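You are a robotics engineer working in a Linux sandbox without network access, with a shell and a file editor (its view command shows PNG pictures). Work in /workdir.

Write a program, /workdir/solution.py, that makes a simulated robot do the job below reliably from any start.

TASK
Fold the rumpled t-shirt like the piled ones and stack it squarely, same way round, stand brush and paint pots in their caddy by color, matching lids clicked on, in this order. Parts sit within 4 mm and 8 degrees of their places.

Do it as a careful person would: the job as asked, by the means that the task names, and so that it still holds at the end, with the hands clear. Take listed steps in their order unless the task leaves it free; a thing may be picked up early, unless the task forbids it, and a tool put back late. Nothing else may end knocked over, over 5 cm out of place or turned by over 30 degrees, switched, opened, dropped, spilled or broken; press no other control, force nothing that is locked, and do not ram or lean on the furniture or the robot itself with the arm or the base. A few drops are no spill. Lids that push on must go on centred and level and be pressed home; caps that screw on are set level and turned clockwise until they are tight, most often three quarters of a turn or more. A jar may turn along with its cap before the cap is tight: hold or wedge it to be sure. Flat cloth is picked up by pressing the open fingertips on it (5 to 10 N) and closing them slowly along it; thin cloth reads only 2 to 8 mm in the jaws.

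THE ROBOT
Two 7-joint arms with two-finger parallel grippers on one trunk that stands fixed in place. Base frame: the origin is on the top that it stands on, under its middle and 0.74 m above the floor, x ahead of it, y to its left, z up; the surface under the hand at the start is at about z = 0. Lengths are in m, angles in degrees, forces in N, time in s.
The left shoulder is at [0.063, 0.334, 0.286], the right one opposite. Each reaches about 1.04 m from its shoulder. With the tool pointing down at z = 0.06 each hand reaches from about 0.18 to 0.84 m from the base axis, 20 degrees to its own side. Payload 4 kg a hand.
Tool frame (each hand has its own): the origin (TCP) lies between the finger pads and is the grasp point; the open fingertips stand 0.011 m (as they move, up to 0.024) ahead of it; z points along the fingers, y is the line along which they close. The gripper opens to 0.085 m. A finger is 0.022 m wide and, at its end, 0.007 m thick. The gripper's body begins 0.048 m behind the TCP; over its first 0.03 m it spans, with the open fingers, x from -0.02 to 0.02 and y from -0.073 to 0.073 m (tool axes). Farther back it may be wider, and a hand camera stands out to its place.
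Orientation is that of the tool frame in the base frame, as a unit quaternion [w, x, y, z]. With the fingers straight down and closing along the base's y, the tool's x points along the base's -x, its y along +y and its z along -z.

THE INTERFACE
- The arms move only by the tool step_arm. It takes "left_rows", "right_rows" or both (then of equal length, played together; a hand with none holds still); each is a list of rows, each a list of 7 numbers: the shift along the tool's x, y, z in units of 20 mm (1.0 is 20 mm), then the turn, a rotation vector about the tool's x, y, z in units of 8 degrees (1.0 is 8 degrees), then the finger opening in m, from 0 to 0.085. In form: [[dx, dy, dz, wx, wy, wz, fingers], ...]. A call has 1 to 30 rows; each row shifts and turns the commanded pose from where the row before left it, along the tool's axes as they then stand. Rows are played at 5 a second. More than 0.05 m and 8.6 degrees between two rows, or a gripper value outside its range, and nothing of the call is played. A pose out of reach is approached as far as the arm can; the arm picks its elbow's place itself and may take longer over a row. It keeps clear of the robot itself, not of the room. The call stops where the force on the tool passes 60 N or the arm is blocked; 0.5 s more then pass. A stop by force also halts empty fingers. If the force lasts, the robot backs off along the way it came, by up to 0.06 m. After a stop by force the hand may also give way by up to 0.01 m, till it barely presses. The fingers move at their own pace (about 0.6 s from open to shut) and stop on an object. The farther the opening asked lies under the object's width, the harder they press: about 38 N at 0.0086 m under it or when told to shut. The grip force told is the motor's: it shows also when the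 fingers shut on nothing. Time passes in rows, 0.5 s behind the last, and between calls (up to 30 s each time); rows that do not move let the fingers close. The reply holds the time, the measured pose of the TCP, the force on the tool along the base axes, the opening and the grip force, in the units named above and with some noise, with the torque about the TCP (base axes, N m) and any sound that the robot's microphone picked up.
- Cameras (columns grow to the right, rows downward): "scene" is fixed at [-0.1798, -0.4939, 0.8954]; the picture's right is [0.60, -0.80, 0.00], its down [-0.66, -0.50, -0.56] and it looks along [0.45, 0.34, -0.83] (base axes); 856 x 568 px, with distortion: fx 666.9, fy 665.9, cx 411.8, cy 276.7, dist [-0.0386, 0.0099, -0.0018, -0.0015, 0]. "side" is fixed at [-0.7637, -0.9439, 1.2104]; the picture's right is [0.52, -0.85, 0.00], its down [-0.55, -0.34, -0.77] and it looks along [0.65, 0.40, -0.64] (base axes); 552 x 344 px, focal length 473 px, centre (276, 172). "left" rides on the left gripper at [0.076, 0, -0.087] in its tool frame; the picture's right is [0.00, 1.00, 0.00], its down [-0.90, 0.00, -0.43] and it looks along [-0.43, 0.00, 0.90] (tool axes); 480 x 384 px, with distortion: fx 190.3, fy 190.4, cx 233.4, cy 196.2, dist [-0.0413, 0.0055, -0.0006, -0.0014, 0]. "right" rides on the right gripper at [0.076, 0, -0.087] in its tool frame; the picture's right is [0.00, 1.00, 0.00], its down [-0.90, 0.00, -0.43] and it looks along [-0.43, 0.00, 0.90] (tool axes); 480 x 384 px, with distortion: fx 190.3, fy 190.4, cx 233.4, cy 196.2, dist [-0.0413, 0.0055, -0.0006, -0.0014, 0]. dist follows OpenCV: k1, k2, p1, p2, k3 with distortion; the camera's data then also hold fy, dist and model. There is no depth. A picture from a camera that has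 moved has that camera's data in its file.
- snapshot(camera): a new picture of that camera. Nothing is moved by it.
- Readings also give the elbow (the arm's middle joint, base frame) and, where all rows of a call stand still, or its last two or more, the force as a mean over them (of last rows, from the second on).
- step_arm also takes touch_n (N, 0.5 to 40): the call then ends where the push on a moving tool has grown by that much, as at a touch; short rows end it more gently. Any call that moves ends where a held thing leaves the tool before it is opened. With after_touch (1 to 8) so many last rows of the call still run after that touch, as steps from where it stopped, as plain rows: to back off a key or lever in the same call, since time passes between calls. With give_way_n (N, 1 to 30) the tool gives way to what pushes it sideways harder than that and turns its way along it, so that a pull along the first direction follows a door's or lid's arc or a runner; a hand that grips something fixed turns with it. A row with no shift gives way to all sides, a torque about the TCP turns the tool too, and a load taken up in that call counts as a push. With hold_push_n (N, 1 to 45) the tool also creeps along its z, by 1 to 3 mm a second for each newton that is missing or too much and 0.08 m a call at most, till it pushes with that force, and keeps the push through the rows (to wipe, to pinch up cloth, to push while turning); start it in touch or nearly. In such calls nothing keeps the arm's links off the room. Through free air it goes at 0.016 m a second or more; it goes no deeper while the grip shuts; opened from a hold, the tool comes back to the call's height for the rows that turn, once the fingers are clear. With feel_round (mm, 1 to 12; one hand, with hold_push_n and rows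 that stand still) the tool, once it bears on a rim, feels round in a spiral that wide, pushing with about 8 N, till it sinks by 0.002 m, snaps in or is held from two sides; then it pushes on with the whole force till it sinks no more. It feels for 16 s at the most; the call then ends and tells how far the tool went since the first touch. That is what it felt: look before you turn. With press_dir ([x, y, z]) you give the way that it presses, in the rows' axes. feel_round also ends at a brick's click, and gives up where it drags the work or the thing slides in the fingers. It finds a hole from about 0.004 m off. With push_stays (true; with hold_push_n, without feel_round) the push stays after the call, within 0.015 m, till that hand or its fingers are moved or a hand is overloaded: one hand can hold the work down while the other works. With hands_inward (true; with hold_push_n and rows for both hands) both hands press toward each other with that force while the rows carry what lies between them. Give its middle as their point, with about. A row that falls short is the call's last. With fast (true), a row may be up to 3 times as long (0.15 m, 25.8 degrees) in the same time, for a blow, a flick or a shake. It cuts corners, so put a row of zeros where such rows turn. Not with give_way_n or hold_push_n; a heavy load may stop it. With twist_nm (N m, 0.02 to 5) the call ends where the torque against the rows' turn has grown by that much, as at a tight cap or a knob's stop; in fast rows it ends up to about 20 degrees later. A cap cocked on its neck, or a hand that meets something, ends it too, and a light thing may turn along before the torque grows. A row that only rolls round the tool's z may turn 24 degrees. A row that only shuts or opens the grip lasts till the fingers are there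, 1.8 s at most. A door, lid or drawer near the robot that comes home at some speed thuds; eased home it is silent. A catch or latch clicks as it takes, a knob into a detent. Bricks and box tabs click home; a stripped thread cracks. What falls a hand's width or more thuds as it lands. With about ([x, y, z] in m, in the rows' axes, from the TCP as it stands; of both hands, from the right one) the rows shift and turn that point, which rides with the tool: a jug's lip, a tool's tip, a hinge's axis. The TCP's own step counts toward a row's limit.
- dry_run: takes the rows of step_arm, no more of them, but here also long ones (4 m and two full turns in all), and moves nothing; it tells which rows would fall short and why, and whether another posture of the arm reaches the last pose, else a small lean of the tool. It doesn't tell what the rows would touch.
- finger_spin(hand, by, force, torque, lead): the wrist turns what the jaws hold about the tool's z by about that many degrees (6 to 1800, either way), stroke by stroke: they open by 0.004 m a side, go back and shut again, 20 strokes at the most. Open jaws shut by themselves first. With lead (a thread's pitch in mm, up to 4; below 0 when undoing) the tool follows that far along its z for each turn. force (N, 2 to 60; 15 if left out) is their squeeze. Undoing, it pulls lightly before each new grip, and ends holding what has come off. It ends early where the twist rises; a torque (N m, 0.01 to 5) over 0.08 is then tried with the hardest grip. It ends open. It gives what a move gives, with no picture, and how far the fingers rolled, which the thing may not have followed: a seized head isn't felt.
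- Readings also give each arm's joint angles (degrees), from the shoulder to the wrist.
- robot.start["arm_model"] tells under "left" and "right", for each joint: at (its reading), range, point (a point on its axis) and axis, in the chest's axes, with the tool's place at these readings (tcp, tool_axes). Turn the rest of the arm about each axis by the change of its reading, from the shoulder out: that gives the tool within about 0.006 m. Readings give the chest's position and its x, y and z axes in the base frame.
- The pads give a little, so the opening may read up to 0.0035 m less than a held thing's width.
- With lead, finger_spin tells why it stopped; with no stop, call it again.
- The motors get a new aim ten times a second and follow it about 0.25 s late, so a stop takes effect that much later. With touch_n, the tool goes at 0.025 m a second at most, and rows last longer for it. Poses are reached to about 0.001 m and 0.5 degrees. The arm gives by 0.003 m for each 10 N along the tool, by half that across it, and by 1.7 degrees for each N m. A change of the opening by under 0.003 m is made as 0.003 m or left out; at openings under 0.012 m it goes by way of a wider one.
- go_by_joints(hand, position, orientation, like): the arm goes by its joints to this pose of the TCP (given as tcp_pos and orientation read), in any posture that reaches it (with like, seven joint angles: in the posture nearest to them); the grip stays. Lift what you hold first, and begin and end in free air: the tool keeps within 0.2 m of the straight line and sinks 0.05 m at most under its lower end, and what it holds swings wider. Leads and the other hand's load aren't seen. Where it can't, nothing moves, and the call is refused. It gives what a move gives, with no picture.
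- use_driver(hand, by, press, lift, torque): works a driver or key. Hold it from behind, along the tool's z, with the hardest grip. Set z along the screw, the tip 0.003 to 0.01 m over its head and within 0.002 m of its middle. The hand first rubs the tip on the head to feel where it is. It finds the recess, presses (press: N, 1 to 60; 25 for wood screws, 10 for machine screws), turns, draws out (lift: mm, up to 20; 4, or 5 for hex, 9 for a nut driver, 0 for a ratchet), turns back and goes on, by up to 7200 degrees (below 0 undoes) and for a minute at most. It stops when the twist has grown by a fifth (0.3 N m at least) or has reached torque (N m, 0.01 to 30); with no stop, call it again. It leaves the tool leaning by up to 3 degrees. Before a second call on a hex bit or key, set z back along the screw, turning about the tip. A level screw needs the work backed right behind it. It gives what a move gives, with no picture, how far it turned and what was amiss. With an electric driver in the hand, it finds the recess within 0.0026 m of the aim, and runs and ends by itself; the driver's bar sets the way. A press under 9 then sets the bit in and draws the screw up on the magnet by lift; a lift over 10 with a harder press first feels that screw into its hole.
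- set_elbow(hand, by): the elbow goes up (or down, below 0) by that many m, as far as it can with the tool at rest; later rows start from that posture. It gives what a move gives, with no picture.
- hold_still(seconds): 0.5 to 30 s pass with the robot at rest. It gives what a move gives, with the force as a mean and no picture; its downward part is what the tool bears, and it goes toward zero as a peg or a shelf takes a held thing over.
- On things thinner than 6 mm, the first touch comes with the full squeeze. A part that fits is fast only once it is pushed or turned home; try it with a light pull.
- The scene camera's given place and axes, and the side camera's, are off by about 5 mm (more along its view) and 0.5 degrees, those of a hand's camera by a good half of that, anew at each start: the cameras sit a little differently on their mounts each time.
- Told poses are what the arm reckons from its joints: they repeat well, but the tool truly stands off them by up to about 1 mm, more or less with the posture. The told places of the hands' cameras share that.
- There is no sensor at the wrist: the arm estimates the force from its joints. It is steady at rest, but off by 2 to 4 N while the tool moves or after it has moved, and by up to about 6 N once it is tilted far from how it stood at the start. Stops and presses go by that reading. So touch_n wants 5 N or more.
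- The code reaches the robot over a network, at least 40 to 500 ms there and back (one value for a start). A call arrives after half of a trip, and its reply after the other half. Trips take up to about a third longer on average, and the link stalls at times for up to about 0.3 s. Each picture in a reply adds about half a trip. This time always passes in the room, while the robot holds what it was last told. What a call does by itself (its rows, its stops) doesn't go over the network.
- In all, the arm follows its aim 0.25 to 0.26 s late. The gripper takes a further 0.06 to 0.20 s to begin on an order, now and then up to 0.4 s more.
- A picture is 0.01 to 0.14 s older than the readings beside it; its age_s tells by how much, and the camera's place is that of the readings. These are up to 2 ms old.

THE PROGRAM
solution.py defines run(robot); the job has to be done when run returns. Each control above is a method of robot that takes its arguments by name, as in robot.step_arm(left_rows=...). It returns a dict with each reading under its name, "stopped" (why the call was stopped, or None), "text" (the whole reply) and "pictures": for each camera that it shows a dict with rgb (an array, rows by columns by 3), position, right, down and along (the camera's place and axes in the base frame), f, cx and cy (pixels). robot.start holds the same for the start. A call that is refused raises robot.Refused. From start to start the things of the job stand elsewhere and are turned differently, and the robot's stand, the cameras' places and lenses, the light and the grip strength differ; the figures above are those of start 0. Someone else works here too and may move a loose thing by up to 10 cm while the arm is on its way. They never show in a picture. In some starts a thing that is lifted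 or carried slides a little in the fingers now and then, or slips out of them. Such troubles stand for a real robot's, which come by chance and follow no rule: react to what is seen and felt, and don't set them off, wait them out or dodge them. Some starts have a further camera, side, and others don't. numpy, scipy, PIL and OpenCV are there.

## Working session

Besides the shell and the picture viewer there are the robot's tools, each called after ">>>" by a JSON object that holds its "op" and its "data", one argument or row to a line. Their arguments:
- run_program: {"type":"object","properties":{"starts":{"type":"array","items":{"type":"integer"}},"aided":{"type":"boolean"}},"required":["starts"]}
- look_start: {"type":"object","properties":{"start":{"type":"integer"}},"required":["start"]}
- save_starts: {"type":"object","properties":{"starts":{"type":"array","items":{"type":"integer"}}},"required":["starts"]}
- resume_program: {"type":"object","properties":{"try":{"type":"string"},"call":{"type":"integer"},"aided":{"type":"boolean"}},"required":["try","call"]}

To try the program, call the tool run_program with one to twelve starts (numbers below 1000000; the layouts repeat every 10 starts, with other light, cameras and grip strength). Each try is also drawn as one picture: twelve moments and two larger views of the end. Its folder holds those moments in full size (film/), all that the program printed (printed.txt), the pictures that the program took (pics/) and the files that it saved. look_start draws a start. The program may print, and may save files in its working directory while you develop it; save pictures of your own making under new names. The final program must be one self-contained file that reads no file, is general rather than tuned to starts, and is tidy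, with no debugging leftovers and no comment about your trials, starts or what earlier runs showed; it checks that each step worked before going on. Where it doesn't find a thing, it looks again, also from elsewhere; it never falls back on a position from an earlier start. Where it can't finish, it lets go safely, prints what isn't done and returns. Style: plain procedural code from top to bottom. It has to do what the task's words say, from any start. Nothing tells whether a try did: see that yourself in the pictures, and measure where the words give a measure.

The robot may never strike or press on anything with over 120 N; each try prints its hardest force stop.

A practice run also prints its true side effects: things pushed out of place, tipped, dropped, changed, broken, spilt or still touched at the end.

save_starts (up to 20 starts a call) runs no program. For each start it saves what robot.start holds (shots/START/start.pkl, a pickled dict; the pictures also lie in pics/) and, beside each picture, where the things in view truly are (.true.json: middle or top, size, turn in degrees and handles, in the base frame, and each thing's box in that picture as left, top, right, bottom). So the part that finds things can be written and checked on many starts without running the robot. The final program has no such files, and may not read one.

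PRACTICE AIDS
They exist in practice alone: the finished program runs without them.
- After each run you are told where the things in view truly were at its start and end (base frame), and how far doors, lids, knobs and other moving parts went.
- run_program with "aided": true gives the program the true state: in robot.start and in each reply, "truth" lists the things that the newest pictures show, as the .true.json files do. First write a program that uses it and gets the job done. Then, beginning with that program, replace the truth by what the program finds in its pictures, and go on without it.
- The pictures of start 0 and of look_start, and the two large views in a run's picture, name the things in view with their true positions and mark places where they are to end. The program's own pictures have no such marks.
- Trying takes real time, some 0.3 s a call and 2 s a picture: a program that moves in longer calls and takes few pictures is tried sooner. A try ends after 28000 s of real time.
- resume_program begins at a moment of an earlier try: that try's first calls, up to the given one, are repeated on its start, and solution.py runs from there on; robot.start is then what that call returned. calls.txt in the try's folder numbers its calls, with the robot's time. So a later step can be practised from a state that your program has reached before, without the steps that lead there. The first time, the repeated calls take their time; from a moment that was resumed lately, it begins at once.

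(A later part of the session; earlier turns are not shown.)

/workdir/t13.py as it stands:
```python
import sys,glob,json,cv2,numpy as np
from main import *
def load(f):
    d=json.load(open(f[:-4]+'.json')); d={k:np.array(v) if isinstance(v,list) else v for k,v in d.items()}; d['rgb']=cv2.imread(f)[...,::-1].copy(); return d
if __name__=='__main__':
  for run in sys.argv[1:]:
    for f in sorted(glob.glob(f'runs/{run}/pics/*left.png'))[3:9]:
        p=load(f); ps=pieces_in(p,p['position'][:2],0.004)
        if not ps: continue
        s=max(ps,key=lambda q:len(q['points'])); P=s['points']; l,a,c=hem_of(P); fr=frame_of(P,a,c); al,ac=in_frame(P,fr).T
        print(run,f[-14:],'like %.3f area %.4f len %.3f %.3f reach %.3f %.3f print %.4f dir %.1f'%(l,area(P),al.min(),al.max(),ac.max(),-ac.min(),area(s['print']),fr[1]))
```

>>> {"op": "run_program", "data": {
  "starts": [203,204,205,206,207,208,209,210,211,212,213,214]
}}

```text
start 203: the program ran to its end; ended at 377 s after 192 calls; force stops 0; side effects: none; picture: runs/059_start203/film.png
truly, at the start (base frame, m): purple t-shirt middle [0.14, -0.169, 0.032], its own corners (two of the hem, then the upper outer ends) [[0.094, -0.251, 0.004], [0.162, -0.201, 0.001], [0.242, -0.167, 0.003], [0.052, -0.134, 0.009]], the middle of its top edge [0.165, -0.082, 0.01], 22% lying open; orange paint pot middle [0.364, -0.506, 0.028], turned -45.0 degrees; black paint pot middle [0.415, -0.556, 0.028], turned -45.0 degrees; green paint pot middle [0.313, -0.455, 0.028], turned -45.0 degrees; stencil brush middle [0.272, -0.598, 0.042], turned -45.0 degrees; orange pot lid middle [0.37, -0.607, 0.012], turned -45.0 degrees; black pot lid middle [0.262, -0.5, 0.012], turned -45.0 degrees; green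 pot lid middle [0.316, -0.554, 0.012], turned -45.0 degrees; paint board middle [0.357, -0.513, 0.003], turned -45.0 degrees; paint caddy middle [0.428, -0.442, 0.018], turned -45.0 degrees
truly, at the end (base frame, m): purple t-shirt middle [-0.175, 0.065, 0.054], its own corners (two of the hem, then the upper outer ends) [[-0.156, 0.155, 0.047], [-0.094, 0.106, 0.054], [-0.14, 0.043, 0.049], [-0.189, 0.074, 0.054]], the middle of its top edge [-0.092, 0.132, 0.043], 28% lying open; orange paint pot middle [0.382, -0.384, 0.034], turned -44.0 degrees; black paint pot middle [0.421, -0.425, 0.034], turned -45.0 degrees; green paint pot middle [0.46, -0.465, 0.034], turned -45.0 degrees; stencil brush middle [0.495, -0.499, 0.046], turned -45.0 degrees; orange pot lid middle [0.382, -0.384, 0.055], turned -46.0 degrees; black pot lid middle [0.421, -0.425, 0.055], turned -45.0 degrees; green pot lid middle [0.46, -0.465, 0.055], turned -46.0 degrees; paint caddy middle [0.43, -0.443, 0.018], turned -45.0 degrees; paint board middle [0.358, -0.513, 0.003], turned -45.0 degrees; folded purple t-shirt middle [-0.159, 0.073, 0.03], turned -47.0 degrees; folded purple t-shirt middle [-0.158, 0.08, 0.01], turned -50.0 degrees

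start 204: the program ran to its end; ended at 387 s after 194 calls; force stops 0; side effects: none; picture: runs/059_start204/film.png
truly, at the start (base frame, m): purple t-shirt middle [0.14, -0.169, 0.032], its own corners (two of the hem, then the upper outer ends) [[0.094, -0.251, 0.004], [0.162, -0.201, 0.001], [0.242, -0.167, 0.003], [0.052, -0.134, 0.009]], the middle of its top edge [0.165, -0.082, 0.01], 22% lying open; orange paint pot middle [0.364, -0.506, 0.028], turned -45.0 degrees; black paint pot middle [0.415, -0.556, 0.028], turned -45.0 degrees; green paint pot middle [0.313, -0.455, 0.028], turned -45.0 degrees; stencil brush middle [0.272, -0.598, 0.042], turned -45.0 degrees; orange pot lid middle [0.37, -0.607, 0.012], turned -45.0 degrees; black pot lid middle [0.262, -0.5, 0.012], turned -45.0 degrees; green pot lid middle [0.316, -0.554, 0.012], turned -45.0 degrees; paint board middle [0.357, -0.513, 0.003], turned -45.0 degrees; paint caddy middle [0.428, -0.442, 0.018], turned -45.0 degrees
truly, at the end (base frame, m): purple t-shirt middle [-0.067, 0.181, 0.054], its own corners (two of the hem, then the upper outer ends) [[-0.031, 0.272, 0.046], [0.023, 0.177, 0.048], [-0.014, 0.152, 0.053], [-0.075, 0.215, 0.055]], the middle of its top edge [0.016, 0.245, 0.042], 30% lying open; orange paint pot middle [0.38, -0.385, 0.034], turned -46.0 degrees; black paint pot middle [0.42, -0.425, 0.034], turned -45.0 degrees; green paint pot middle [0.459, -0.464, 0.034], turned -46.0 degrees; stencil brush middle [0.494, -0.499, 0.046], turned -45.0 degrees; orange pot lid middle [0.38, -0.385, 0.055], turned -47.0 degrees; black pot lid middle [0.42, -0.425, 0.055], turned -47.0 degrees; green pot lid middle [0.459, -0.464, 0.055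], turned -47.0 degrees; paint caddy middle [0.429, -0.442, 0.018], turned -45.0 degrees; paint board middle [0.358, -0.513, 0.003], turned -45.0 degrees; folded purple t-shirt middle [-0.064, 0.188, 0.03], turned -52.0 degrees; folded purple t-shirt middle [-0.063, 0.194, 0.01], turned -54.0 degrees; red tape gun middle [-0.253, 0.428, 0.029], turned 55.0 degrees

start 205: the program ran to its end; ended at 441 s after 193 calls; force stops 0; side effects: none; picture: runs/059_start205/film.png
truly, at the start (base frame, m): purple t-shirt middle [0.14, -0.099, 0.032], its own corners (two of the hem, then the upper outer ends) [[0.094, -0.18, 0.004], [0.162, -0.13, 0.001], [0.242, -0.096, 0.003], [0.052, -0.063, 0.009]], the middle of its top edge [0.165, -0.012, 0.01], 22% lying open; orange paint pot middle [0.364, -0.435, 0.028], turned -45.0 degrees; black paint pot middle [0.415, -0.486, 0.028], turned -45.0 degrees; green paint pot middle [0.313, -0.384, 0.028], turned -45.0 degrees; stencil brush middle [0.272, -0.527, 0.042], turned -45.0 degrees; orange pot lid middle [0.37, -0.537, 0.012], turned -45.0 degrees; black pot lid middle [0.262, -0.429, 0.012], turned -45.0 degrees; green pot lid middle [0.316, -0.483, 0.012], turned -45.0 degrees; paint board middle [0.357, -0.442, 0.003], turned -45.0 degrees; paint caddy middle [0.428, -0.371, 0.018], turned -45.0 degrees
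truly, at the end (base frame, m): purple t-shirt middle [-0.102, 0.193, 0.055], its own corners (two of the hem, then the upper outer ends) [[-0.041, 0.267, 0.046], [-0.024, 0.178, 0.047], [-0.054, 0.162, 0.057], [-0.107, 0.211, 0.055]], the middle of its top edge [-0.003, 0.233, 0.042], 29% lying open; orange paint pot middle [0.38, -0.314, 0.034], turned -42.0 degrees; black paint pot middle [0.419, -0.354, 0.034], turned -43.0 degrees; green paint pot middle [0.459, -0.393, 0.034], turned -44.0 degrees; stencil brush middle [0.493, -0.428, 0.046], turned -45.0 degrees; orange pot lid middle [0.38, -0.314, 0.055], turned -41.0 degrees; black pot lid middle [0.419, -0.354, 0.055], turned -40.0 degrees; green pot lid middle [0.459, -0.393, 0.055], turned -40.0 degrees; paint caddy middle [0.429, -0.371, 0.018], turned -45.0 degrees; paint board middle [0.357, -0.442, 0.003], turned -45.0 degrees; folded purple t-shirt middle [-0.093, 0.192, 0.03], turned -69.0 degrees; folded purple t-shirt middle [-0.092, 0.195, 0.01], turned -72.0 degrees; red tape gun middle [-0.253, 0.499, 0.029], turned 55.0 degrees

start 206: the program ran to its end; ended at 376 s after 190 calls; force stops 0; side effects: none; picture: runs/059_start206/film.png
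truly, at the start (base frame, m): purple t-shirt middle [0.175, -0.134, 0.032], its own corners (two of the hem, then the upper outer ends) [[0.129, -0.216, 0.004], [0.197, -0.165, 0.001], [0.278, -0.132, 0.003], [0.088, -0.099, 0.009]], the middle of its top edge [0.2, -0.047, 0.01], 22% lying open; orange paint pot middle [0.4, -0.47, 0.028], turned -45.0 degrees; black paint pot middle [0.45, -0.521, 0.028], turned -45.0 degrees; green paint pot middle [0.349, -0.419, 0.028], turned -45.0 degrees; stencil brush middle [0.308, -0.562, 0.042], turned -45.0 degrees; orange pot lid middle [0.405, -0.572, 0.012], turned -45.0 degrees; black pot lid middle [0.298, -0.465, 0.012], turned -45.0 degrees; green pot lid middle [0.351, -0.518, 0.012], turned -45.0 degrees; paint board middle [0.392, -0.477, 0.003], turned -45.0 degrees; paint caddy middle [0.463, -0.407, 0.018], turned -45.0 degrees
truly, at the end (base frame, m): purple t-shirt middle [-0.107, 0.164, 0.055], its own corners (two of the hem, then the upper outer ends) [[-0.104, 0.253, 0.05], [-0.017, 0.172, 0.056], [-0.047, 0.158, 0.066], [-0.11, 0.187, 0.059]], the middle of its top edge [-0.046, 0.25, 0.043], 31% lying open; orange paint pot middle [0.415, -0.347, 0.034], turned -44.0 degrees; black paint pot middle [0.455, -0.387, 0.034], turned -46.0 degrees; green paint pot middle [0.495, -0.427, 0.034], turned -45.0 degrees; stencil brush middle [0.529, -0.462, 0.046], turned -46.0 degrees; orange pot lid middle [0.415, -0.347, 0.055], turned -45.0 degrees; black pot lid middle [0.455, -0.387, 0.055], turned -44.0 degrees; green pot lid middle [0.495, -0.427, 0.055], turned -44.0 degrees; paint caddy middle [0.464, -0.406, 0.018], turned -45.0 degrees; paint board middle [0.393, -0.477, 0.003], turned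 -45.0 degrees; folded purple t-shirt middle [-0.097, 0.174, 0.03], turned -37.0 degrees; folded purple t-shirt middle [-0.1, 0.184, 0.01], turned -39.0 degrees; red tape gun middle [-0.217, 0.463, 0.029], turned 55.0 degrees

start 207: the program ran to its end; ended at 384 s after 205 calls; force stops 0; side effects: none; picture: runs/059_start207/film.png
truly, at the start (base frame, m): purple t-shirt middle [0.069, -0.169, 0.032], its own corners (two of the hem, then the upper outer ends) [[0.023, -0.251, 0.004], [0.091, -0.201, 0.001], [0.172, -0.167, 0.003], [-0.018, -0.134, 0.009]], the middle of its top edge [0.094, -0.082, 0.01], 22% lying open; orange paint pot middle [0.293, -0.506, 0.028], turned -45.0 degrees; black paint pot middle [0.344, -0.556, 0.028], turned -45.0 degrees; green paint pot middle [0.243, -0.455, 0.028], turned -45.0 degrees; stencil brush middle [0.202, -0.598, 0.042], turned -45.0 degrees; orange pot lid middle [0.299, -0.607, 0.012], turned -45.0 degrees; black pot lid middle [0.192, -0.5, 0.012], turned -45.0 degrees; green pot lid middle [0.245, -0.554, 0.012], turned -45.0 degrees
truly, at the end (base frame, m): purple t-shirt middle [-0.121, 0.124, 0.055], its own corners (two of the hem, then the upper outer ends) [[-0.102, 0.209, 0.051], [-0.072, 0.169, 0.059], [-0.083, 0.121, 0.059], [-0.11, 0.135, 0.058]], the middle of its top edge [-0.05, 0.204, 0.037], 28% lying open; orange paint pot middle [0.309, -0.385, 0.034], turned -45.0 degrees; black paint pot middle [0.348, -0.425, 0.034], turned -44.0 degrees; green paint pot middle [0.387, -0.464, 0.034], turned -45.0 degrees; stencil brush middle [0.422, -0.5, 0.046], turned -44.0 degrees; orange pot lid middle [0.309, -0.385, 0.055], turned -31.0 degrees; black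 pot lid middle [0.348, -0.425, 0.055], turned -57.0 degrees; green pot lid middle [0.387, -0.464, 0.055], turned -45.0 degrees; paint caddy middle [0.358, -0.443, 0.018], turned -45.0 degrees; paint board middle [0.287, -0.513, 0.003], turned -45.0 degrees; folded purple t-shirt middle [-0.121, 0.128, 0.03], turned -36.0 degrees; folded purple t-shirt middle [-0.124, 0.138, 0.01], turned -39.0 degrees; red tape gun middle [-0.323, 0.428, 0.029], turned 55.0 degrees

start 208: the program ran to its end; ended at 413 s after 194 calls; force stops 0; side effects: none; picture: runs/059_start208/film.png
truly, at the start (base frame, m): purple t-shirt middle [0.14, -0.099, 0.032], its own corners (two of the hem, then the upper outer ends) [[0.094, -0.18, 0.004], [0.162, -0.13, 0.001], [0.242, -0.096, 0.003], [0.052, -0.063, 0.009]], the middle of its top edge [0.165, -0.012, 0.01], 22% lying open; orange paint pot middle [0.364, -0.435, 0.028], turned -45.0 degrees; black paint pot middle [0.415, -0.486, 0.028], turned -45.0 degrees; green paint pot middle [0.313, -0.384, 0.028], turned -45.0 degrees; stencil brush middle [0.272, -0.527, 0.042], turned -45.0 degrees; orange pot lid middle [0.37, -0.537, 0.012], turned -45.0 degrees; black pot lid middle [0.262, -0.429, 0.012], turned -45.0 degrees; green pot lid middle [0.316, -0.483, 0.012], turned -45.0 degrees; paint board middle [0.357, -0.442, 0.003], turned -45.0 degrees; paint caddy middle [0.428, -0.371, 0.018], turned -45.0 degrees
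truly, at the end (base frame, m): purple t-shirt middle [-0.099, 0.177, 0.054], its own corners (two of the hem, then the upper outer ends) [[-0.088, 0.271, 0.05], [-0.02, 0.227, 0.047], [-0.099, 0.206, 0.06], [-0.146, 0.208, 0.057]], the middle of its top edge [-0.043, 0.262, 0.041], 29% lying open; orange paint pot middle [0.38, -0.313, 0.034], turned -42.0 degrees; black paint pot middle [0.419, -0.353, 0.034], turned -42.0 degrees; green paint pot middle [0.459, -0.392, 0.034], turned -41.0 degrees; stencil brush middle [0.493, -0.427, 0.046], turned -46.0 degrees; orange pot lid middle [0.38, -0.313, 0.055], turned -40.0 degrees; black pot lid middle [0.419, -0.353, 0.055], turned -40.0 degrees; green pot lid middle [0.459, -0.392, 0.055], turned -40.0 degrees; paint caddy middle [0.429, -0.371, 0.018], turned -45.0 degrees; paint board middle [0.357, -0.442, 0.003], turned -45.0 degrees; folded purple t-shirt middle [-0.1, 0.181, 0.03], turned -31.0 degrees; folded purple t-shirt middle [-0.104, 0.191, 0.01], turned -34.0 degrees; red tape gun middle [-0.253, 0.499, 0.029], turned 55.0 degrees; orange napkin middle [0.737, -0.148, 0.014], its own corners [[0.801, -0.157, 0.001], [0.782, -0.065, 0.004], [0.633, -0.167, 0.001], [0.773, -0.258, 0.001]], 34% lying open

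start 209: the program ran to its end; ended at 480 s after 281 calls; force stops 0; side effects: none; picture: runs/059_start209/film.png
truly, at the start (base frame, m): purple t-shirt middle [0.069, -0.169, 0.032], its own corners (two of the hem, then the upper outer ends) [[0.023, -0.251, 0.004], [0.091, -0.201, 0.001], [0.172, -0.167, 0.003], [-0.018, -0.134, 0.009]], the middle of its top edge [0.094, -0.082, 0.01], 22% lying open; orange paint pot middle [0.293, -0.506, 0.028], turned -45.0 degrees; black paint pot middle [0.344, -0.556, 0.028], turned -45.0 degrees; green paint pot middle [0.243, -0.455, 0.028], turned -45.0 degrees; stencil brush middle [0.202, -0.598, 0.042], turned -45.0 degrees; orange pot lid middle [0.299, -0.607, 0.012], turned -45.0 degrees; black pot lid middle [0.192, -0.5, 0.012], turned -45.0 degrees; green pot lid middle [0.245, -0.554, 0.012], turned -45.0 degrees; paint board middle [0.286, -0.513, 0.003], turned -45.0 degrees; paint caddy middle [0.357, -0.442, 0.018], turned -45.0 degrees
truly, at the end (base frame, m): purple t-shirt middle [-0.098, 0.178, 0.053], its own corners (two of the hem, then the upper outer ends) [[-0.072, 0.261, 0.045], [-0.018, 0.211, 0.048], [-0.055, 0.184, 0.053], [-0.094, 0.199, 0.052]], the middle of its top edge [-0.013, 0.241, 0.041], 29% lying open; orange paint pot middle [0.309, -0.385, 0.034], turned -73.0 degrees; black paint pot middle [0.348, -0.425, 0.034], turned -15.0 degrees; green paint pot middle [0.388, -0.464, 0.034], turned -50.0 degrees; stencil brush middle [0.422, -0.499, 0.046], turned -45.0 degrees; orange pot lid middle [0.309, -0.385, 0.055], turned -46.0 degrees; black pot lid middle [0.348, -0.425, 0.055], turned -46.0 degrees; green pot lid middle [0.388, -0.464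, 0.055], turned -46.0 degrees; paint caddy middle [0.358, -0.442, 0.018], turned -45.0 degrees; paint board middle [0.287, -0.513, 0.003], turned -45.0 degrees; folded purple t-shirt middle [-0.097, 0.186, 0.03], turned -47.0 degrees; folded purple t-shirt middle [-0.096, 0.193, 0.01], turned -50.0 degrees; red tape gun middle [-0.323, 0.428, 0.029], turned 55.0 degrees

start 210: the program ran to its end; ended at 404 s after 190 calls; force stops 0; side effects: none; picture: runs/059_start210/film.png
truly, at the start (base frame, m): purple t-shirt middle [0.14, -0.099, 0.032], its own corners (two of the hem, then the upper outer ends) [[0.094, -0.18, 0.004], [0.162, -0.13, 0.001], [0.242, -0.096, 0.003], [0.052, -0.063, 0.009]], the middle of its top edge [0.165, -0.012, 0.01], 22% lying open; orange paint pot middle [0.364, -0.435, 0.028], turned -45.0 degrees; black paint pot middle [0.415, -0.486, 0.028], turned -45.0 degrees; green paint pot middle [0.313, -0.384, 0.028], turned -45.0 degrees; stencil brush middle [0.272, -0.527, 0.042], turned -45.0 degrees; orange pot lid middle [0.37, -0.537, 0.012], turned -45.0 degrees; black pot lid middle [0.262, -0.429, 0.012], turned -45.0 degrees; green pot lid middle [0.316, -0.483, 0.012], turned -45.0 degrees; paint board middle [0.357, -0.442, 0.003], turned -45.0 degrees; paint caddy middle [0.428, -0.371, 0.018], turned -45.0 degrees
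truly, at the end (base frame, m): purple t-shirt middle [-0.112, 0.165, 0.055], its own corners (two of the hem, then the upper outer ends) [[-0.12, 0.253, 0.047], [-0.057, 0.21, 0.055], [-0.054, 0.177, 0.053], [-0.098, 0.183, 0.054]], the middle of its top edge [-0.068, 0.263, 0.042], 30% lying open; orange paint pot middle [0.381, -0.313, 0.034], turned -44.0 degrees; black paint pot middle [0.42, -0.355, 0.034], turned -45.0 degrees; green paint pot middle [0.46, -0.394, 0.034], turned -45.0 degrees; stencil brush middle [0.494, -0.429, 0.046], turned -46.0 degrees; orange pot lid middle [0.381, -0.313, 0.055], turned -44.0 degrees; black pot lid middle [0.42, -0.355, 0.055], turned -44.0 degrees; green pot lid middle [0.46, -0.394, 0.055], turned -42.0 degrees; paint caddy middle [0.43, -0.372, 0.018], turned -45.0 degrees; paint board middle [0.358, -0.442, 0.003], turned -45.0 degrees; folded purple t-shirt middle [-0.109, 0.174, 0.03], turned -25.0 degrees; folded purple t-shirt middle [-0.114, 0.183, 0.01], turned -28.0 degrees; red tape gun middle [-0.253, 0.499, 0.029], turned 55.0 degrees; orange napkin middle [0.737, -0.148, 0.014], its own corners [[0.801, -0.157, 0.001], [0.782, -0.065, 0.004], [0.633, -0.167, 0.001], [0.773, -0.258, 0.001]], 34% lying open

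start 211: the program ran to its end; ended at 479 s after 199 calls; force stops 0; side effects: none; picture: runs/059_start211/film.png
truly, at the start (base frame, m): purple t-shirt middle [0.104, -0.134, 0.032], its own corners (two of the hem, then the upper outer ends) [[0.059, -0.216, 0.004], [0.127, -0.165, 0.001], [0.207, -0.132, 0.003], [0.017, -0.099, 0.009]], the middle of its top edge [0.129, -0.047, 0.01], 22% lying open; orange paint pot middle [0.329, -0.47, 0.028], turned -45.0 degrees; black paint pot middle [0.38, -0.521, 0.028], turned -45.0 degrees; green paint pot middle [0.278, -0.419, 0.028], turned -45.0 degrees; stencil brush middle [0.237, -0.562, 0.042], turned -45.0 degrees; orange pot lid middle [0.334, -0.572, 0.012], turned -45.0 degrees; black pot lid middle [0.227, -0.465, 0.012], turned -45.0 degrees; green pot lid middle [0.281, -0.518, 0.012], turned -45.0 degrees; paint board middle [0.322, -0.477, 0.003], turned -45.0 degrees; paint caddy middle [0.392, -0.407, 0.018], turned -45.0 degrees
truly, at the end (base frame, m): purple t-shirt middle [-0.199, 0.055, 0.053], its own corners (two of the hem, then the upper outer ends) [[-0.181, 0.142, 0.045], [-0.114, 0.083, 0.05], [-0.137, 0.059, 0.054], [-0.217, 0.077, 0.053]], the middle of its top edge [-0.112, 0.119, 0.042], 30% lying open; orange paint pot middle [0.345, -0.346, 0.04], turned -52.0 degrees; black paint pot middle [0.38, -0.521, 0.028], turned -45.0 degrees; green paint pot middle [0.278, -0.419, 0.028], turned -45.0 degrees; stencil brush middle [0.457, -0.463, 0.046], turned -45.0 degrees; orange pot lid middle [0.334, -0.572, 0.012], turned -45.0 degrees; black pot lid middle [0.227, -0.465, 0.012], turned -45.0 degrees; green pot lid middle [0.281, -0.518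, 0.012], turned -45.0 degrees; folded purple t-shirt middle [-0.186, 0.067, 0.03], turned -49.0 degrees; orange napkin middle [0.707, -0.18, 0.013], its own corners [[0.773, -0.188, 0.001], [0.766, -0.104, 0.001], [0.604, -0.195, 0.001], [0.737, -0.29, 0.001]], 34% lying open; folded purple t-shirt middle [-0.185, 0.074, 0.01], turned -51.0 degrees; paint caddy middle [0.393, -0.406, 0.018], turned -45.0 degrees
Stopped: a pot is not to be seen. Not done: stand the brush and the pots in the caddy; click the lids on.

start 212: the program ran to its end; ended at 421 s after 210 calls; force stops 0; side effects: none; picture: runs/059_start212/film.png
truly, at the start (base frame, m): purple t-shirt middle [0.069, -0.169, 0.032], its own corners (two of the hem, then the upper outer ends) [[0.023, -0.251, 0.004], [0.091, -0.201, 0.001], [0.172, -0.167, 0.003], [-0.018, -0.134, 0.009]], the middle of its top edge [0.094, -0.082, 0.01], 22% lying open; orange paint pot middle [0.293, -0.506, 0.028], turned -45.0 degrees; black paint pot middle [0.344, -0.556, 0.028], turned -45.0 degrees; green paint pot middle [0.243, -0.455, 0.028], turned -45.0 degrees; stencil brush middle [0.202, -0.598, 0.042], turned -45.0 degrees; orange pot lid middle [0.299, -0.607, 0.012], turned -45.0 degrees; black pot lid middle [0.192, -0.5, 0.012], turned -45.0 degrees; green pot lid middle [0.245, -0.554, 0.012], turned -45.0 degrees; paint board middle [0.286, -0.513, 0.003], turned -45.0 degrees; orange napkin middle [0.666, -0.219, 0.014], its own corners [[0.731, -0.228, 0.001], [0.711, -0.136, 0.004], [0.562, -0.237, 0.001], [0.702, -0.329, 0.001]], 34% lying open; paint caddy middle [0.357, -0.442, 0.018], turned -45.0 degrees
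truly, at the end (base frame, m): purple t-shirt middle [-0.104, 0.211, 0.055], its own corners (two of the hem, then the upper outer ends) [[-0.045, 0.287, 0.053], [-0.021, 0.203, 0.048], [-0.071, 0.174, 0.057], [-0.125, 0.261, 0.05]], the middle of its top edge [-0.017, 0.269, 0.043], 29% lying open; orange paint pot middle [0.309, -0.385, 0.034], turned -2.0 degrees; black paint pot middle [0.349, -0.425, 0.034], turned -45.0 degrees; green paint pot middle [0.389, -0.464, 0.034], turned -46.0 degrees; stencil brush middle [0.423, -0.498, 0.046], turned -45.0 degrees; orange pot lid middle [0.309, -0.385, 0.055], turned -45.0 degrees; black pot lid middle [0.349, -0.425, 0.055], turned -45.0 degrees; green pot lid middle [0.389, -0.464, 0.055], turned -45.0 degrees; paint caddy middle [0.358, -0.442, 0.018], turned -45.0 degrees; paint board middle [0.287, -0.513, 0.003], turned -45.0 degrees; folded purple t-shirt middle [-0.094, 0.21, 0.03], turned -65.0 degrees; folded purple t-shirt middle [-0.094, 0.214, 0.01], turned -68.0 degrees; red tape gun middle [-0.323, 0.428, 0.029], turned 55.0 degrees

start 213: the program ran to its end; ended at 355 s after 191 calls; force stops 0; side effects: none; picture: runs/059_start213/film.png
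truly, at the start (base frame, m): purple t-shirt middle [0.14, -0.169, 0.032], its own corners (two of the hem, then the upper outer ends) [[0.094, -0.251, 0.004], [0.162, -0.201, 0.001], [0.242, -0.167, 0.003], [0.052, -0.134, 0.009]], the middle of its top edge [0.165, -0.082, 0.01], 22% lying open; orange paint pot middle [0.364, -0.506, 0.028], turned -45.0 degrees; black paint pot middle [0.415, -0.556, 0.028], turned -45.0 degrees; green paint pot middle [0.313, -0.455, 0.028], turned -45.0 degrees; stencil brush middle [0.272, -0.598, 0.042], turned -45.0 degrees; orange pot lid middle [0.37, -0.607, 0.012], turned -45.0 degrees; black pot lid middle [0.262, -0.5, 0.012], turned -45.0 degrees; green pot lid middle [0.316, -0.554, 0.012], turned -45.0 degrees; paint board middle [0.357, -0.513, 0.003], turned -45.0 degrees; paint caddy middle [0.428, -0.442, 0.018], turned -45.0 degrees
truly, at the end (base frame, m): purple t-shirt middle [-0.158, 0.062, 0.055], its own corners (two of the hem, then the upper outer ends) [[-0.163, 0.155, 0.047], [-0.051, 0.061, 0.044], [-0.085, 0.042, 0.059], [-0.157, 0.083, 0.061]], the middle of its top edge [-0.073, 0.131, 0.041], 31% lying open; orange paint pot middle [0.38, -0.384, 0.034], turned -50.0 degrees; black paint pot middle [0.419, -0.424, 0.034], turned -47.0 degrees; green paint pot middle [0.458, -0.465, 0.034], turned -47.0 degrees; stencil brush middle [0.493, -0.499, 0.046], turned -45.0 degrees; orange pot lid middle [0.38, -0.384, 0.055], turned -49.0 degrees; black pot lid middle [0.419, -0.424, 0.055], turned -49.0 degrees; green pot lid middle [0.458, -0.465, 0.055], turned -49.0 degrees; paint caddy middle [0.428, -0.442, 0.018], turned -45.0 degrees; paint board middle [0.357, -0.513, 0.003], turned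 -45.0 degrees; folded purple t-shirt middle [-0.159, 0.073, 0.03], turned -47.0 degrees; folded purple t-shirt middle [-0.158, 0.08, 0.01], turned -50.0 degrees; red tape gun middle [-0.253, 0.428, 0.029], turned 55.0 degrees

start 214: the program ran to its end; ended at 476 s after 241 calls; force stops 0; side effects: none; picture: runs/059_start214/film.png
truly, at the start (base frame, m): purple t-shirt middle [0.14, -0.169, 0.032], its own corners (two of the hem, then the upper outer ends) [[0.094, -0.251, 0.004], [0.162, -0.201, 0.001], [0.242, -0.167, 0.003], [0.052, -0.134, 0.009]], the middle of its top edge [0.165, -0.082, 0.01], 22% lying open; orange paint pot middle [0.364, -0.506, 0.028], turned -45.0 degrees; black paint pot middle [0.415, -0.556, 0.028], turned -45.0 degrees; green paint pot middle [0.313, -0.455, 0.028], turned -45.0 degrees; stencil brush middle [0.272, -0.598, 0.042], turned -45.0 degrees; orange pot lid middle [0.37, -0.607, 0.012], turned -45.0 degrees; black pot lid middle [0.262, -0.5, 0.012], turned -45.0 degrees; green pot lid middle [0.316, -0.554, 0.012], turned -45.0 degrees; paint caddy middle [0.428, -0.442, 0.018], turned -45.0 degrees; paint board middle [0.357, -0.513, 0.003], turned -45.0 degrees
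truly, at the end (base frame, m): purple t-shirt middle [-0.081, 0.18, 0.054], its own corners (two of the hem, then the upper outer ends) [[-0.039, 0.267, 0.051], [0.007, 0.21, 0.048], [0.002, 0.152, 0.058], [-0.118, 0.198, 0.055]], the middle of its top edge [-0.009, 0.249, 0.044], 27% lying open; orange paint pot middle [0.379, -0.385, 0.034], turned 32.0 degrees; black paint pot middle [0.419, -0.425, 0.034], turned -43.0 degrees; green paint pot middle [0.458, -0.464, 0.034], turned -45.0 degrees; stencil brush middle [0.494, -0.499, 0.046], turned -45.0 degrees; orange pot lid middle [0.379, -0.385, 0.055], turned 84.0 degrees; black pot lid middle [0.419, -0.425, 0.055], turned -47.0 degrees; green pot lid middle [0.458, -0.464, 0.055], turned -45.0 degrees; paint caddy middle [0.429, -0.443, 0.018], turned -45.0 degrees; paint board middle [0.358, -0.513, 0.003], turned -45.0 degrees; folded purple t-shirt middle [-0.064, 0.188, 0.03], turned -52.0 degrees; folded purple t-shirt middle [-0.063, 0.194, 0.01], turned -54.0 degrees; red tape gun middle [-0.253, 0.428, 0.029], turned 55.0 degrees
```

```bash
cd /workdir; cp solution.py main_059.py; python3 review.py v/r.png $(cd runs; ls -d 059_*); cat runs/059_start211/calls.txt | tail -n 110 | cut -c1-200; ls runs/059_start211/pics | tail -80
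```

```text
059_start203 looks 12 pack [0.185 0.171] stack [-0.101 -0.082] [0.094 0.096] print [-0.046 -0.005] creases 0.00004 right pics 33 
059_start204 looks 12 pack [0.191 0.177] stack [-0.1   -0.097] [0.098 0.091] print [-0.041  0.   ] creases 0.00000 right pics 33 
059_start205 looks 12 pack [0.191 0.17 ] stack [-0.097 -0.079] [0.098 0.093] print [-0.037  0.005] creases 0.00000 right pics 33 
059_start206 looks 11 pack [0.191 0.18 ] stack [-0.099 -0.088] [0.099 0.101] print [-0.042 -0.006] creases 0.00000 right pics 33 
059_start207 looks 11 pack [0.185 0.167] stack [-0.09  -0.086] [0.098 0.09 ] print [-0.035 -0.009] creases 0.00001 right pics 37 
059_start208 looks 12 pack [0.189 0.172] stack [-0.094 -0.095] [0.1  0.09] print [-0.042 -0.009] creases 0.00008 right pics 33 
059_start209 looks 12 pack [0.188 0.166] stack [-0.097 -0.087] [0.098 0.09 ] print [-0.039 -0.009] creases 0.00011 right pics 55 
059_start210 looks 11 pack [0.198 0.179] stack [-0.101 -0.086] [0.104 0.096] print [-0.043 -0.001] creases 0.00000 right pics 33 
059_start211 looks 12 pack [0.191 0.18 ] stack [-0.104 -0.086] [0.094 0.102] print [-0.046 -0.005] creases 0.00029 right pics 56 Stopped: a pot is not to be seen. Not done: stand the brush and the pots in the caddy; click the lids on.
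059_start212 looks 12 pack [0.188 0.177] stack [-0.095 -0.086] [0.096 0.105] print [-0.039  0.007] creases 0.00000 right pics 37 
059_start213 looks 12 pack [0.193 0.182] stack [-0.1   -0.103] [0.098 0.096] print [-0.035 -0.018] creases 0.00038 right pics 33 
059_start214 looks 12 pack [0.189 0.173] stack [-0.104 -0.082] [0.09  0.095] print [-0.053 -0.   ] creases 0.00004 right pics 45 
90 270.3 s step_arm
91 271.8 s step_arm
92 273.6 s step_arm
93 274.1 s snapshot
94 276.3 s step_arm
95 276.8 s snapshot
96 279.0 s step_arm
97 279.5 s snapshot
98 281.5 s step_arm
99 282.1 s snapshot
100 284.4 s step_arm
101 286.4 s step_arm
102 288.6 s step_arm
103 291.1 s step_arm
104 293.1 s step_arm
105 294.2 s step_arm
106 295.8 s step_arm
107 296.3 s snapshot
108 298.5 s step_arm
109 299.1 s snapshot
110 301.5 s step_arm
111 302.1 s snapshot
112 305.8 s step_arm
113 306.2 s snapshot
114 309.3 s step_arm
115 309.8 s snapshot
116 313.1 s step_arm
117 313.6 s snapshot
118 318.4 s step_arm
119 318.8 s snapshot
120 322.6 s step_arm
121 323.1 s snapshot
122 326.0 s step_arm
123 326.4 s snapshot
124 328.6 s step_arm
125 329.0 s snapshot
126 332.2 s step_arm
127 332.7 s snapshot
128 335.2 s step_arm
129 335.8 s snapshot
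130 338.7 s step_arm
131 339.1 s snapshot
132 341.4 s step_arm
133 342.0 s snapshot
134 346.4 s step_arm
135 346.9 s snapshot
136 351.9 s step_arm
137 352.4 s snapshot
138 357.0 s step_arm
139 357.5 s snapshot
140 360.6 s step_arm
141 361.2 s snapshot
142 365.0 s step_arm
143 365.6 s snapshot
144 369.6 s step_arm
145 370.1 s snapshot
146 372.9 s step_arm
147 373.4 s snapshot
148 375.9 s step_arm
149 379.9 s step_arm
150 385.9 s step_arm
151 387.7 s step_arm
152 389.4 s step_arm
153 393.8 s step_arm
154 394.2 s snapshot
155 397.2 s step_arm
156 397.6 s snapshot
157 400.0 s step_arm
158 400.5 s snapshot
159 403.6 s step_arm
160 404.0 s snapshot
161 406.6 s step_arm
162 407.1 s snapshot
163 410.2 s step_arm
164 410.7 s snapshot
165 414.5 s step_arm
166 415.8 s step_arm
167 416.9 s step_arm
168 417.4 s snapshot
169 421.3 s step_arm
170 421.7 s snapshot
171 425.5 s step_arm
172 425.9 s snapshot
173 431.1 s step_arm
174 431.5 s snapshot
175 434.6 s step_arm
176 435.1 s snapshot
177 436.8 s step_arm
178 437.3 s snapshot
179 440.2 s step_arm
180 441.3 s step_arm
181 442.5 s step_arm
182 443.0 s snapshot
183 445.6 s step_arm
184 446.1 s snapshot
185 449.1 s step_arm
186 449.6 s snapshot
187 453.7 s step_arm
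188 454.2 s snapshot
189 459.6 s step_arm
190 460.2 s snapshot
191 463.0 s step_arm
192 463.5 s snapshot
193 467.6 s step_arm
194 468.2 s snapshot
195 472.0 s step_arm
196 472.4 s snapshot
197 475.9 s step_arm
198 476.5 s snapshot
199 479.0 s step_arm
143_right.json
143_right.png
145_right.json
145_right.png
147_right.json
147_right.png
149_right.json
149_right.png
152_right.json
152_right.png
154_right.json
154_right.png
156_right.json
156_right.png
158_right.json
158_right.png
160_right.json
160_right.png
163_right.json
163_right.png
165_right.json
165_right.png
167_right.json
167_right.png
169_right.json
169_right.png
171_right.json
171_right.png
174_right.json
174_right.png
176_right.json
176_right.png
178_right.json
178_right.png
180_right.json
180_right.png
182_right.json
182_right.png
190_right.json
190_right.png
193_right.json
193_right.png
195_right.json
195_right.png
197_right.json
197_right.png
199_right.json
199_right.png
201_right.json
201_right.png
205_right.json
205_right.png
208_right.json
208_right.png
210_right.json
210_right.png
212_right.json
212_right.png
214_right.json
214_right.png
216_right.json
216_right.png
220_right.json
220_right.png
223_right.json
223_right.png
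225_right.json
225_right.png
227_right.json
227_right.png
229_right.json
229_right.png
231_right.json
231_right.png
233_right.json
233_right.png
236_right.json
236_right.png
238_right.json
238_right.png
```

View /workdir/v/r.png

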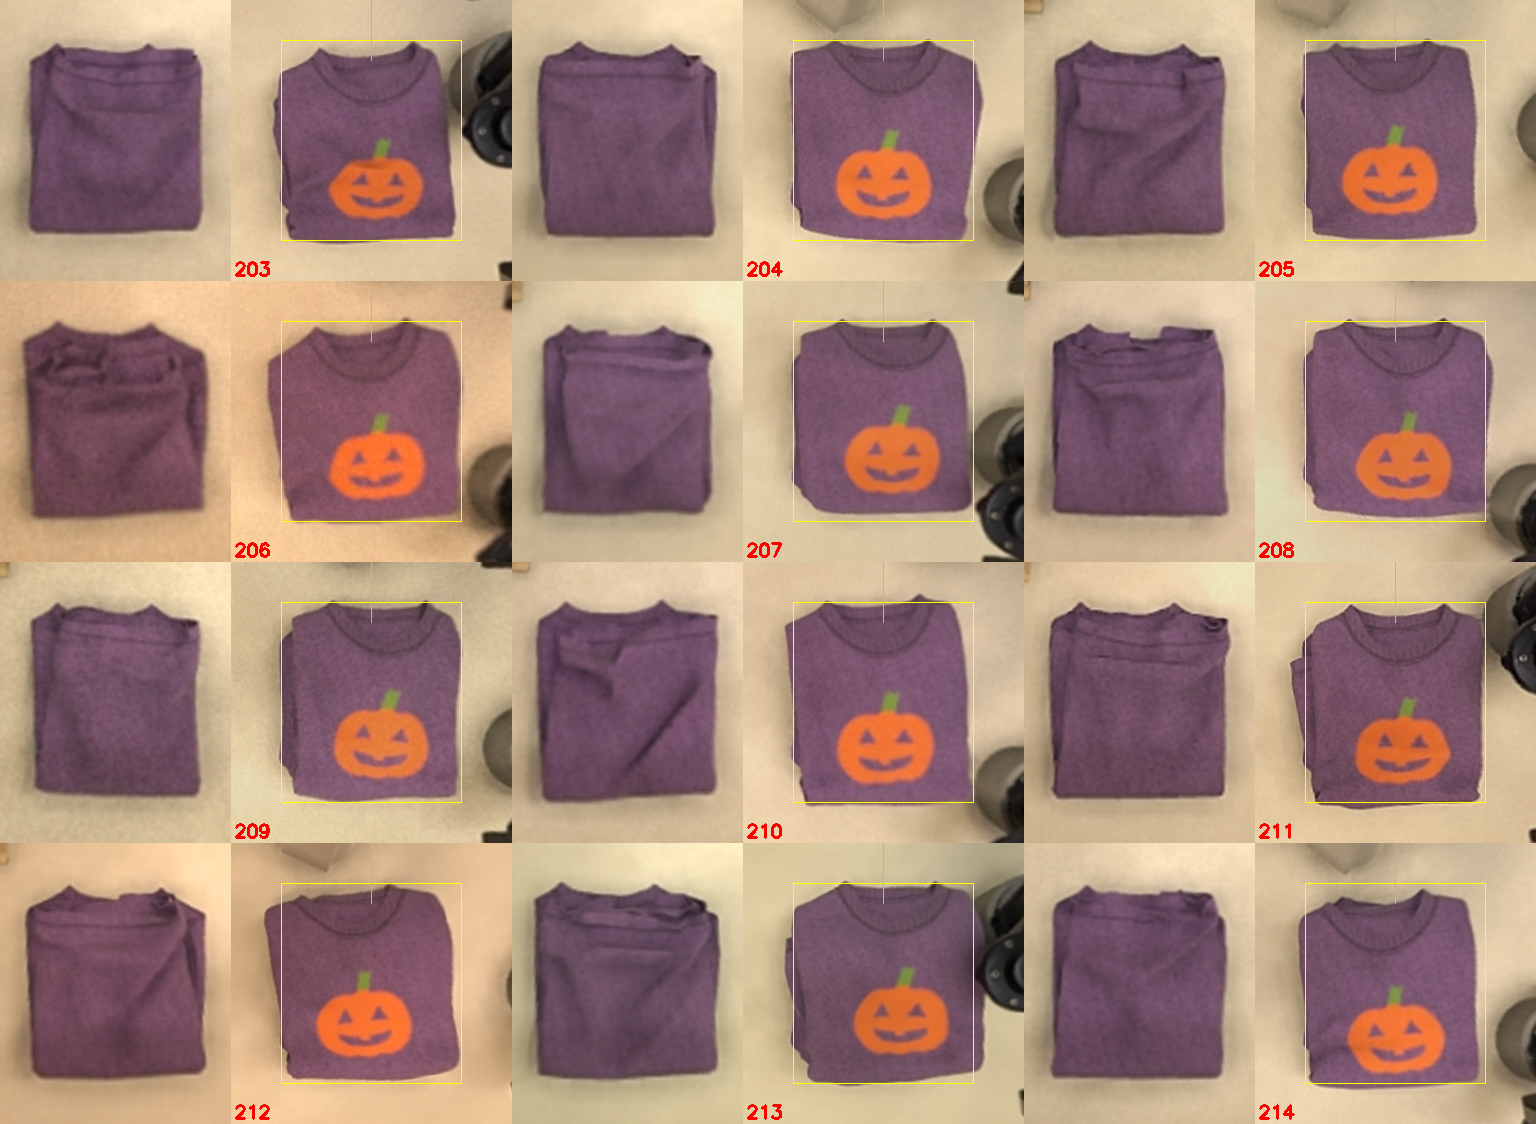

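View /workdir/runs/059_start211/film.png

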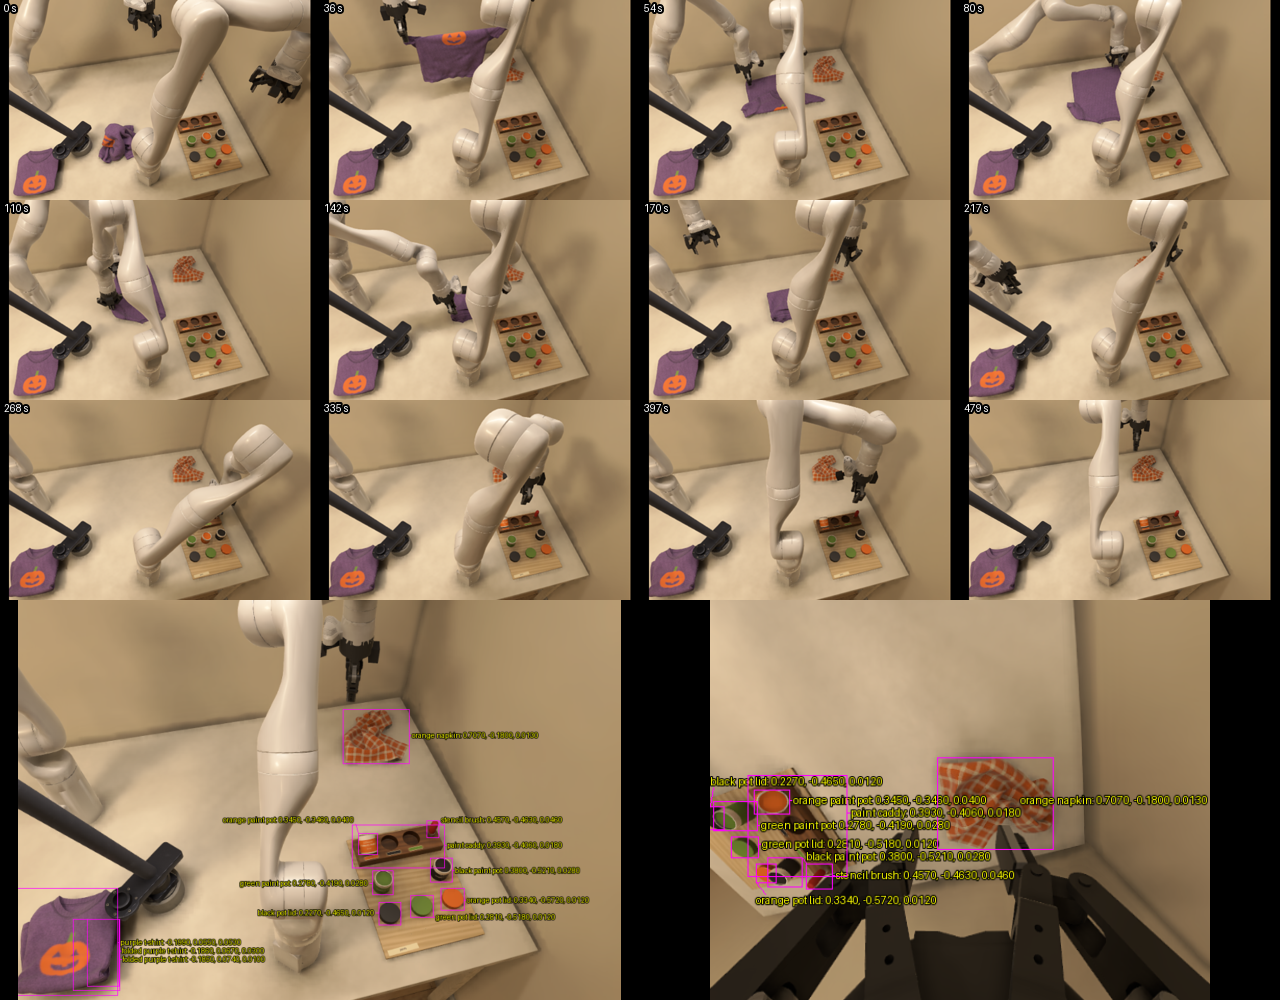

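```bash
cd /workdir; ls runs/059_start211/pics/*_right.png | xargs -n1 basename | tr '\n' ' '; cat mont.py; sed -n 70,92p runs/059_start211/calls.txt; cat runs/059_start211/printed.txt; ls runs/059_start211
```

```text
000_right.png 094_right.png 097_right.png 099_right.png 102_right.png 104_right.png 106_right.png 108_right.png 110_right.png 119_right.png 123_right.png 125_right.png 127_right.png 129_right.png 138_right.png 140_right.png 143_right.png 145_right.png 147_right.png 149_right.png 152_right.png 154_right.png 156_right.png 158_right.png 160_right.png 163_right.png 165_right.png 167_right.png 169_right.png 171_right.png 174_right.png 176_right.png 178_right.png 180_right.png 182_right.png 190_right.png 193_right.png 195_right.png 197_right.png 199_right.png 201_right.png 205_right.png 208_right.png 210_right.png 212_right.png 214_right.png 216_right.png 220_right.png 223_right.png 225_right.png 227_right.png 229_right.png 231_right.png 233_right.png 236_right.png 238_right.png import sys,glob,cv2,numpy as np
# usage: mont.py out cols height files...
out,cols,H=sys.argv[1],int(sys.argv[2]),int(sys.argv[3])
ims=[]
for f in sys.argv[4:]:
    im=cv2.imread(f); im=cv2.resize(im,(int(im.shape[1]*H/im.shape[0]),H),interpolation=cv2.INTER_AREA if H<im.shape[0] else cv2.INTER_CUBIC)
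    cv2.putText(im,f.split('/')[-1][:-4],(3,14),0,0.5,(0,255,255),1); ims.append(im)
rows=[np.hstack(ims[i:i+cols]) for i in range(0,len(ims),cols)]
W=max(r.shape[1] for r in rows)
cv2.imwrite(out,np.vstack([np.pad(r,((0,0),(0,W-r.shape[1]),(0,0))) for r in rows]))
70 231.0 s snapshot
71 236.2 s step_arm
72 236.8 s snapshot
73 240.5 s step_arm
74 241.0 s snapshot
75 244.8 s step_arm
76 245.3 s snapshot
77 247.1 s step_arm
78 247.6 s snapshot
79 249.9 s step_arm
80 250.4 s snapshot
81 252.9 s step_arm
82 253.4 s snapshot
83 255.5 s step_arm
84 257.9 s step_arm
85 259.5 s step_arm
86 263.1 s step_arm
87 264.6 s step_arm
88 268.1 s step_arm
89 268.7 s snapshot
90 270.3 s step_arm
91 271.8 s step_arm
92 273.6 s step_arm
Stopped: a pot is not to be seen. Not done: stand the brush and the pots in the caddy; click the lids on.
calls.txt
film
film.png
pics
printed.txt
solution.py
```

```bash
cd /workdir; P=runs/059_start211/pics; python3 mont.py v/a.png 4 384 $(for n in 125 127 129 138 140 143 145 147 149 152 154 156; do echo $P/${n}_right.png; done); python3 mont.py v/b.png 4 384 $(for n in 174 176 178 180 182 190 193 195 197 199 201 205; do echo $P/${n}_right.png; done)
```

```text
(no output)
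```

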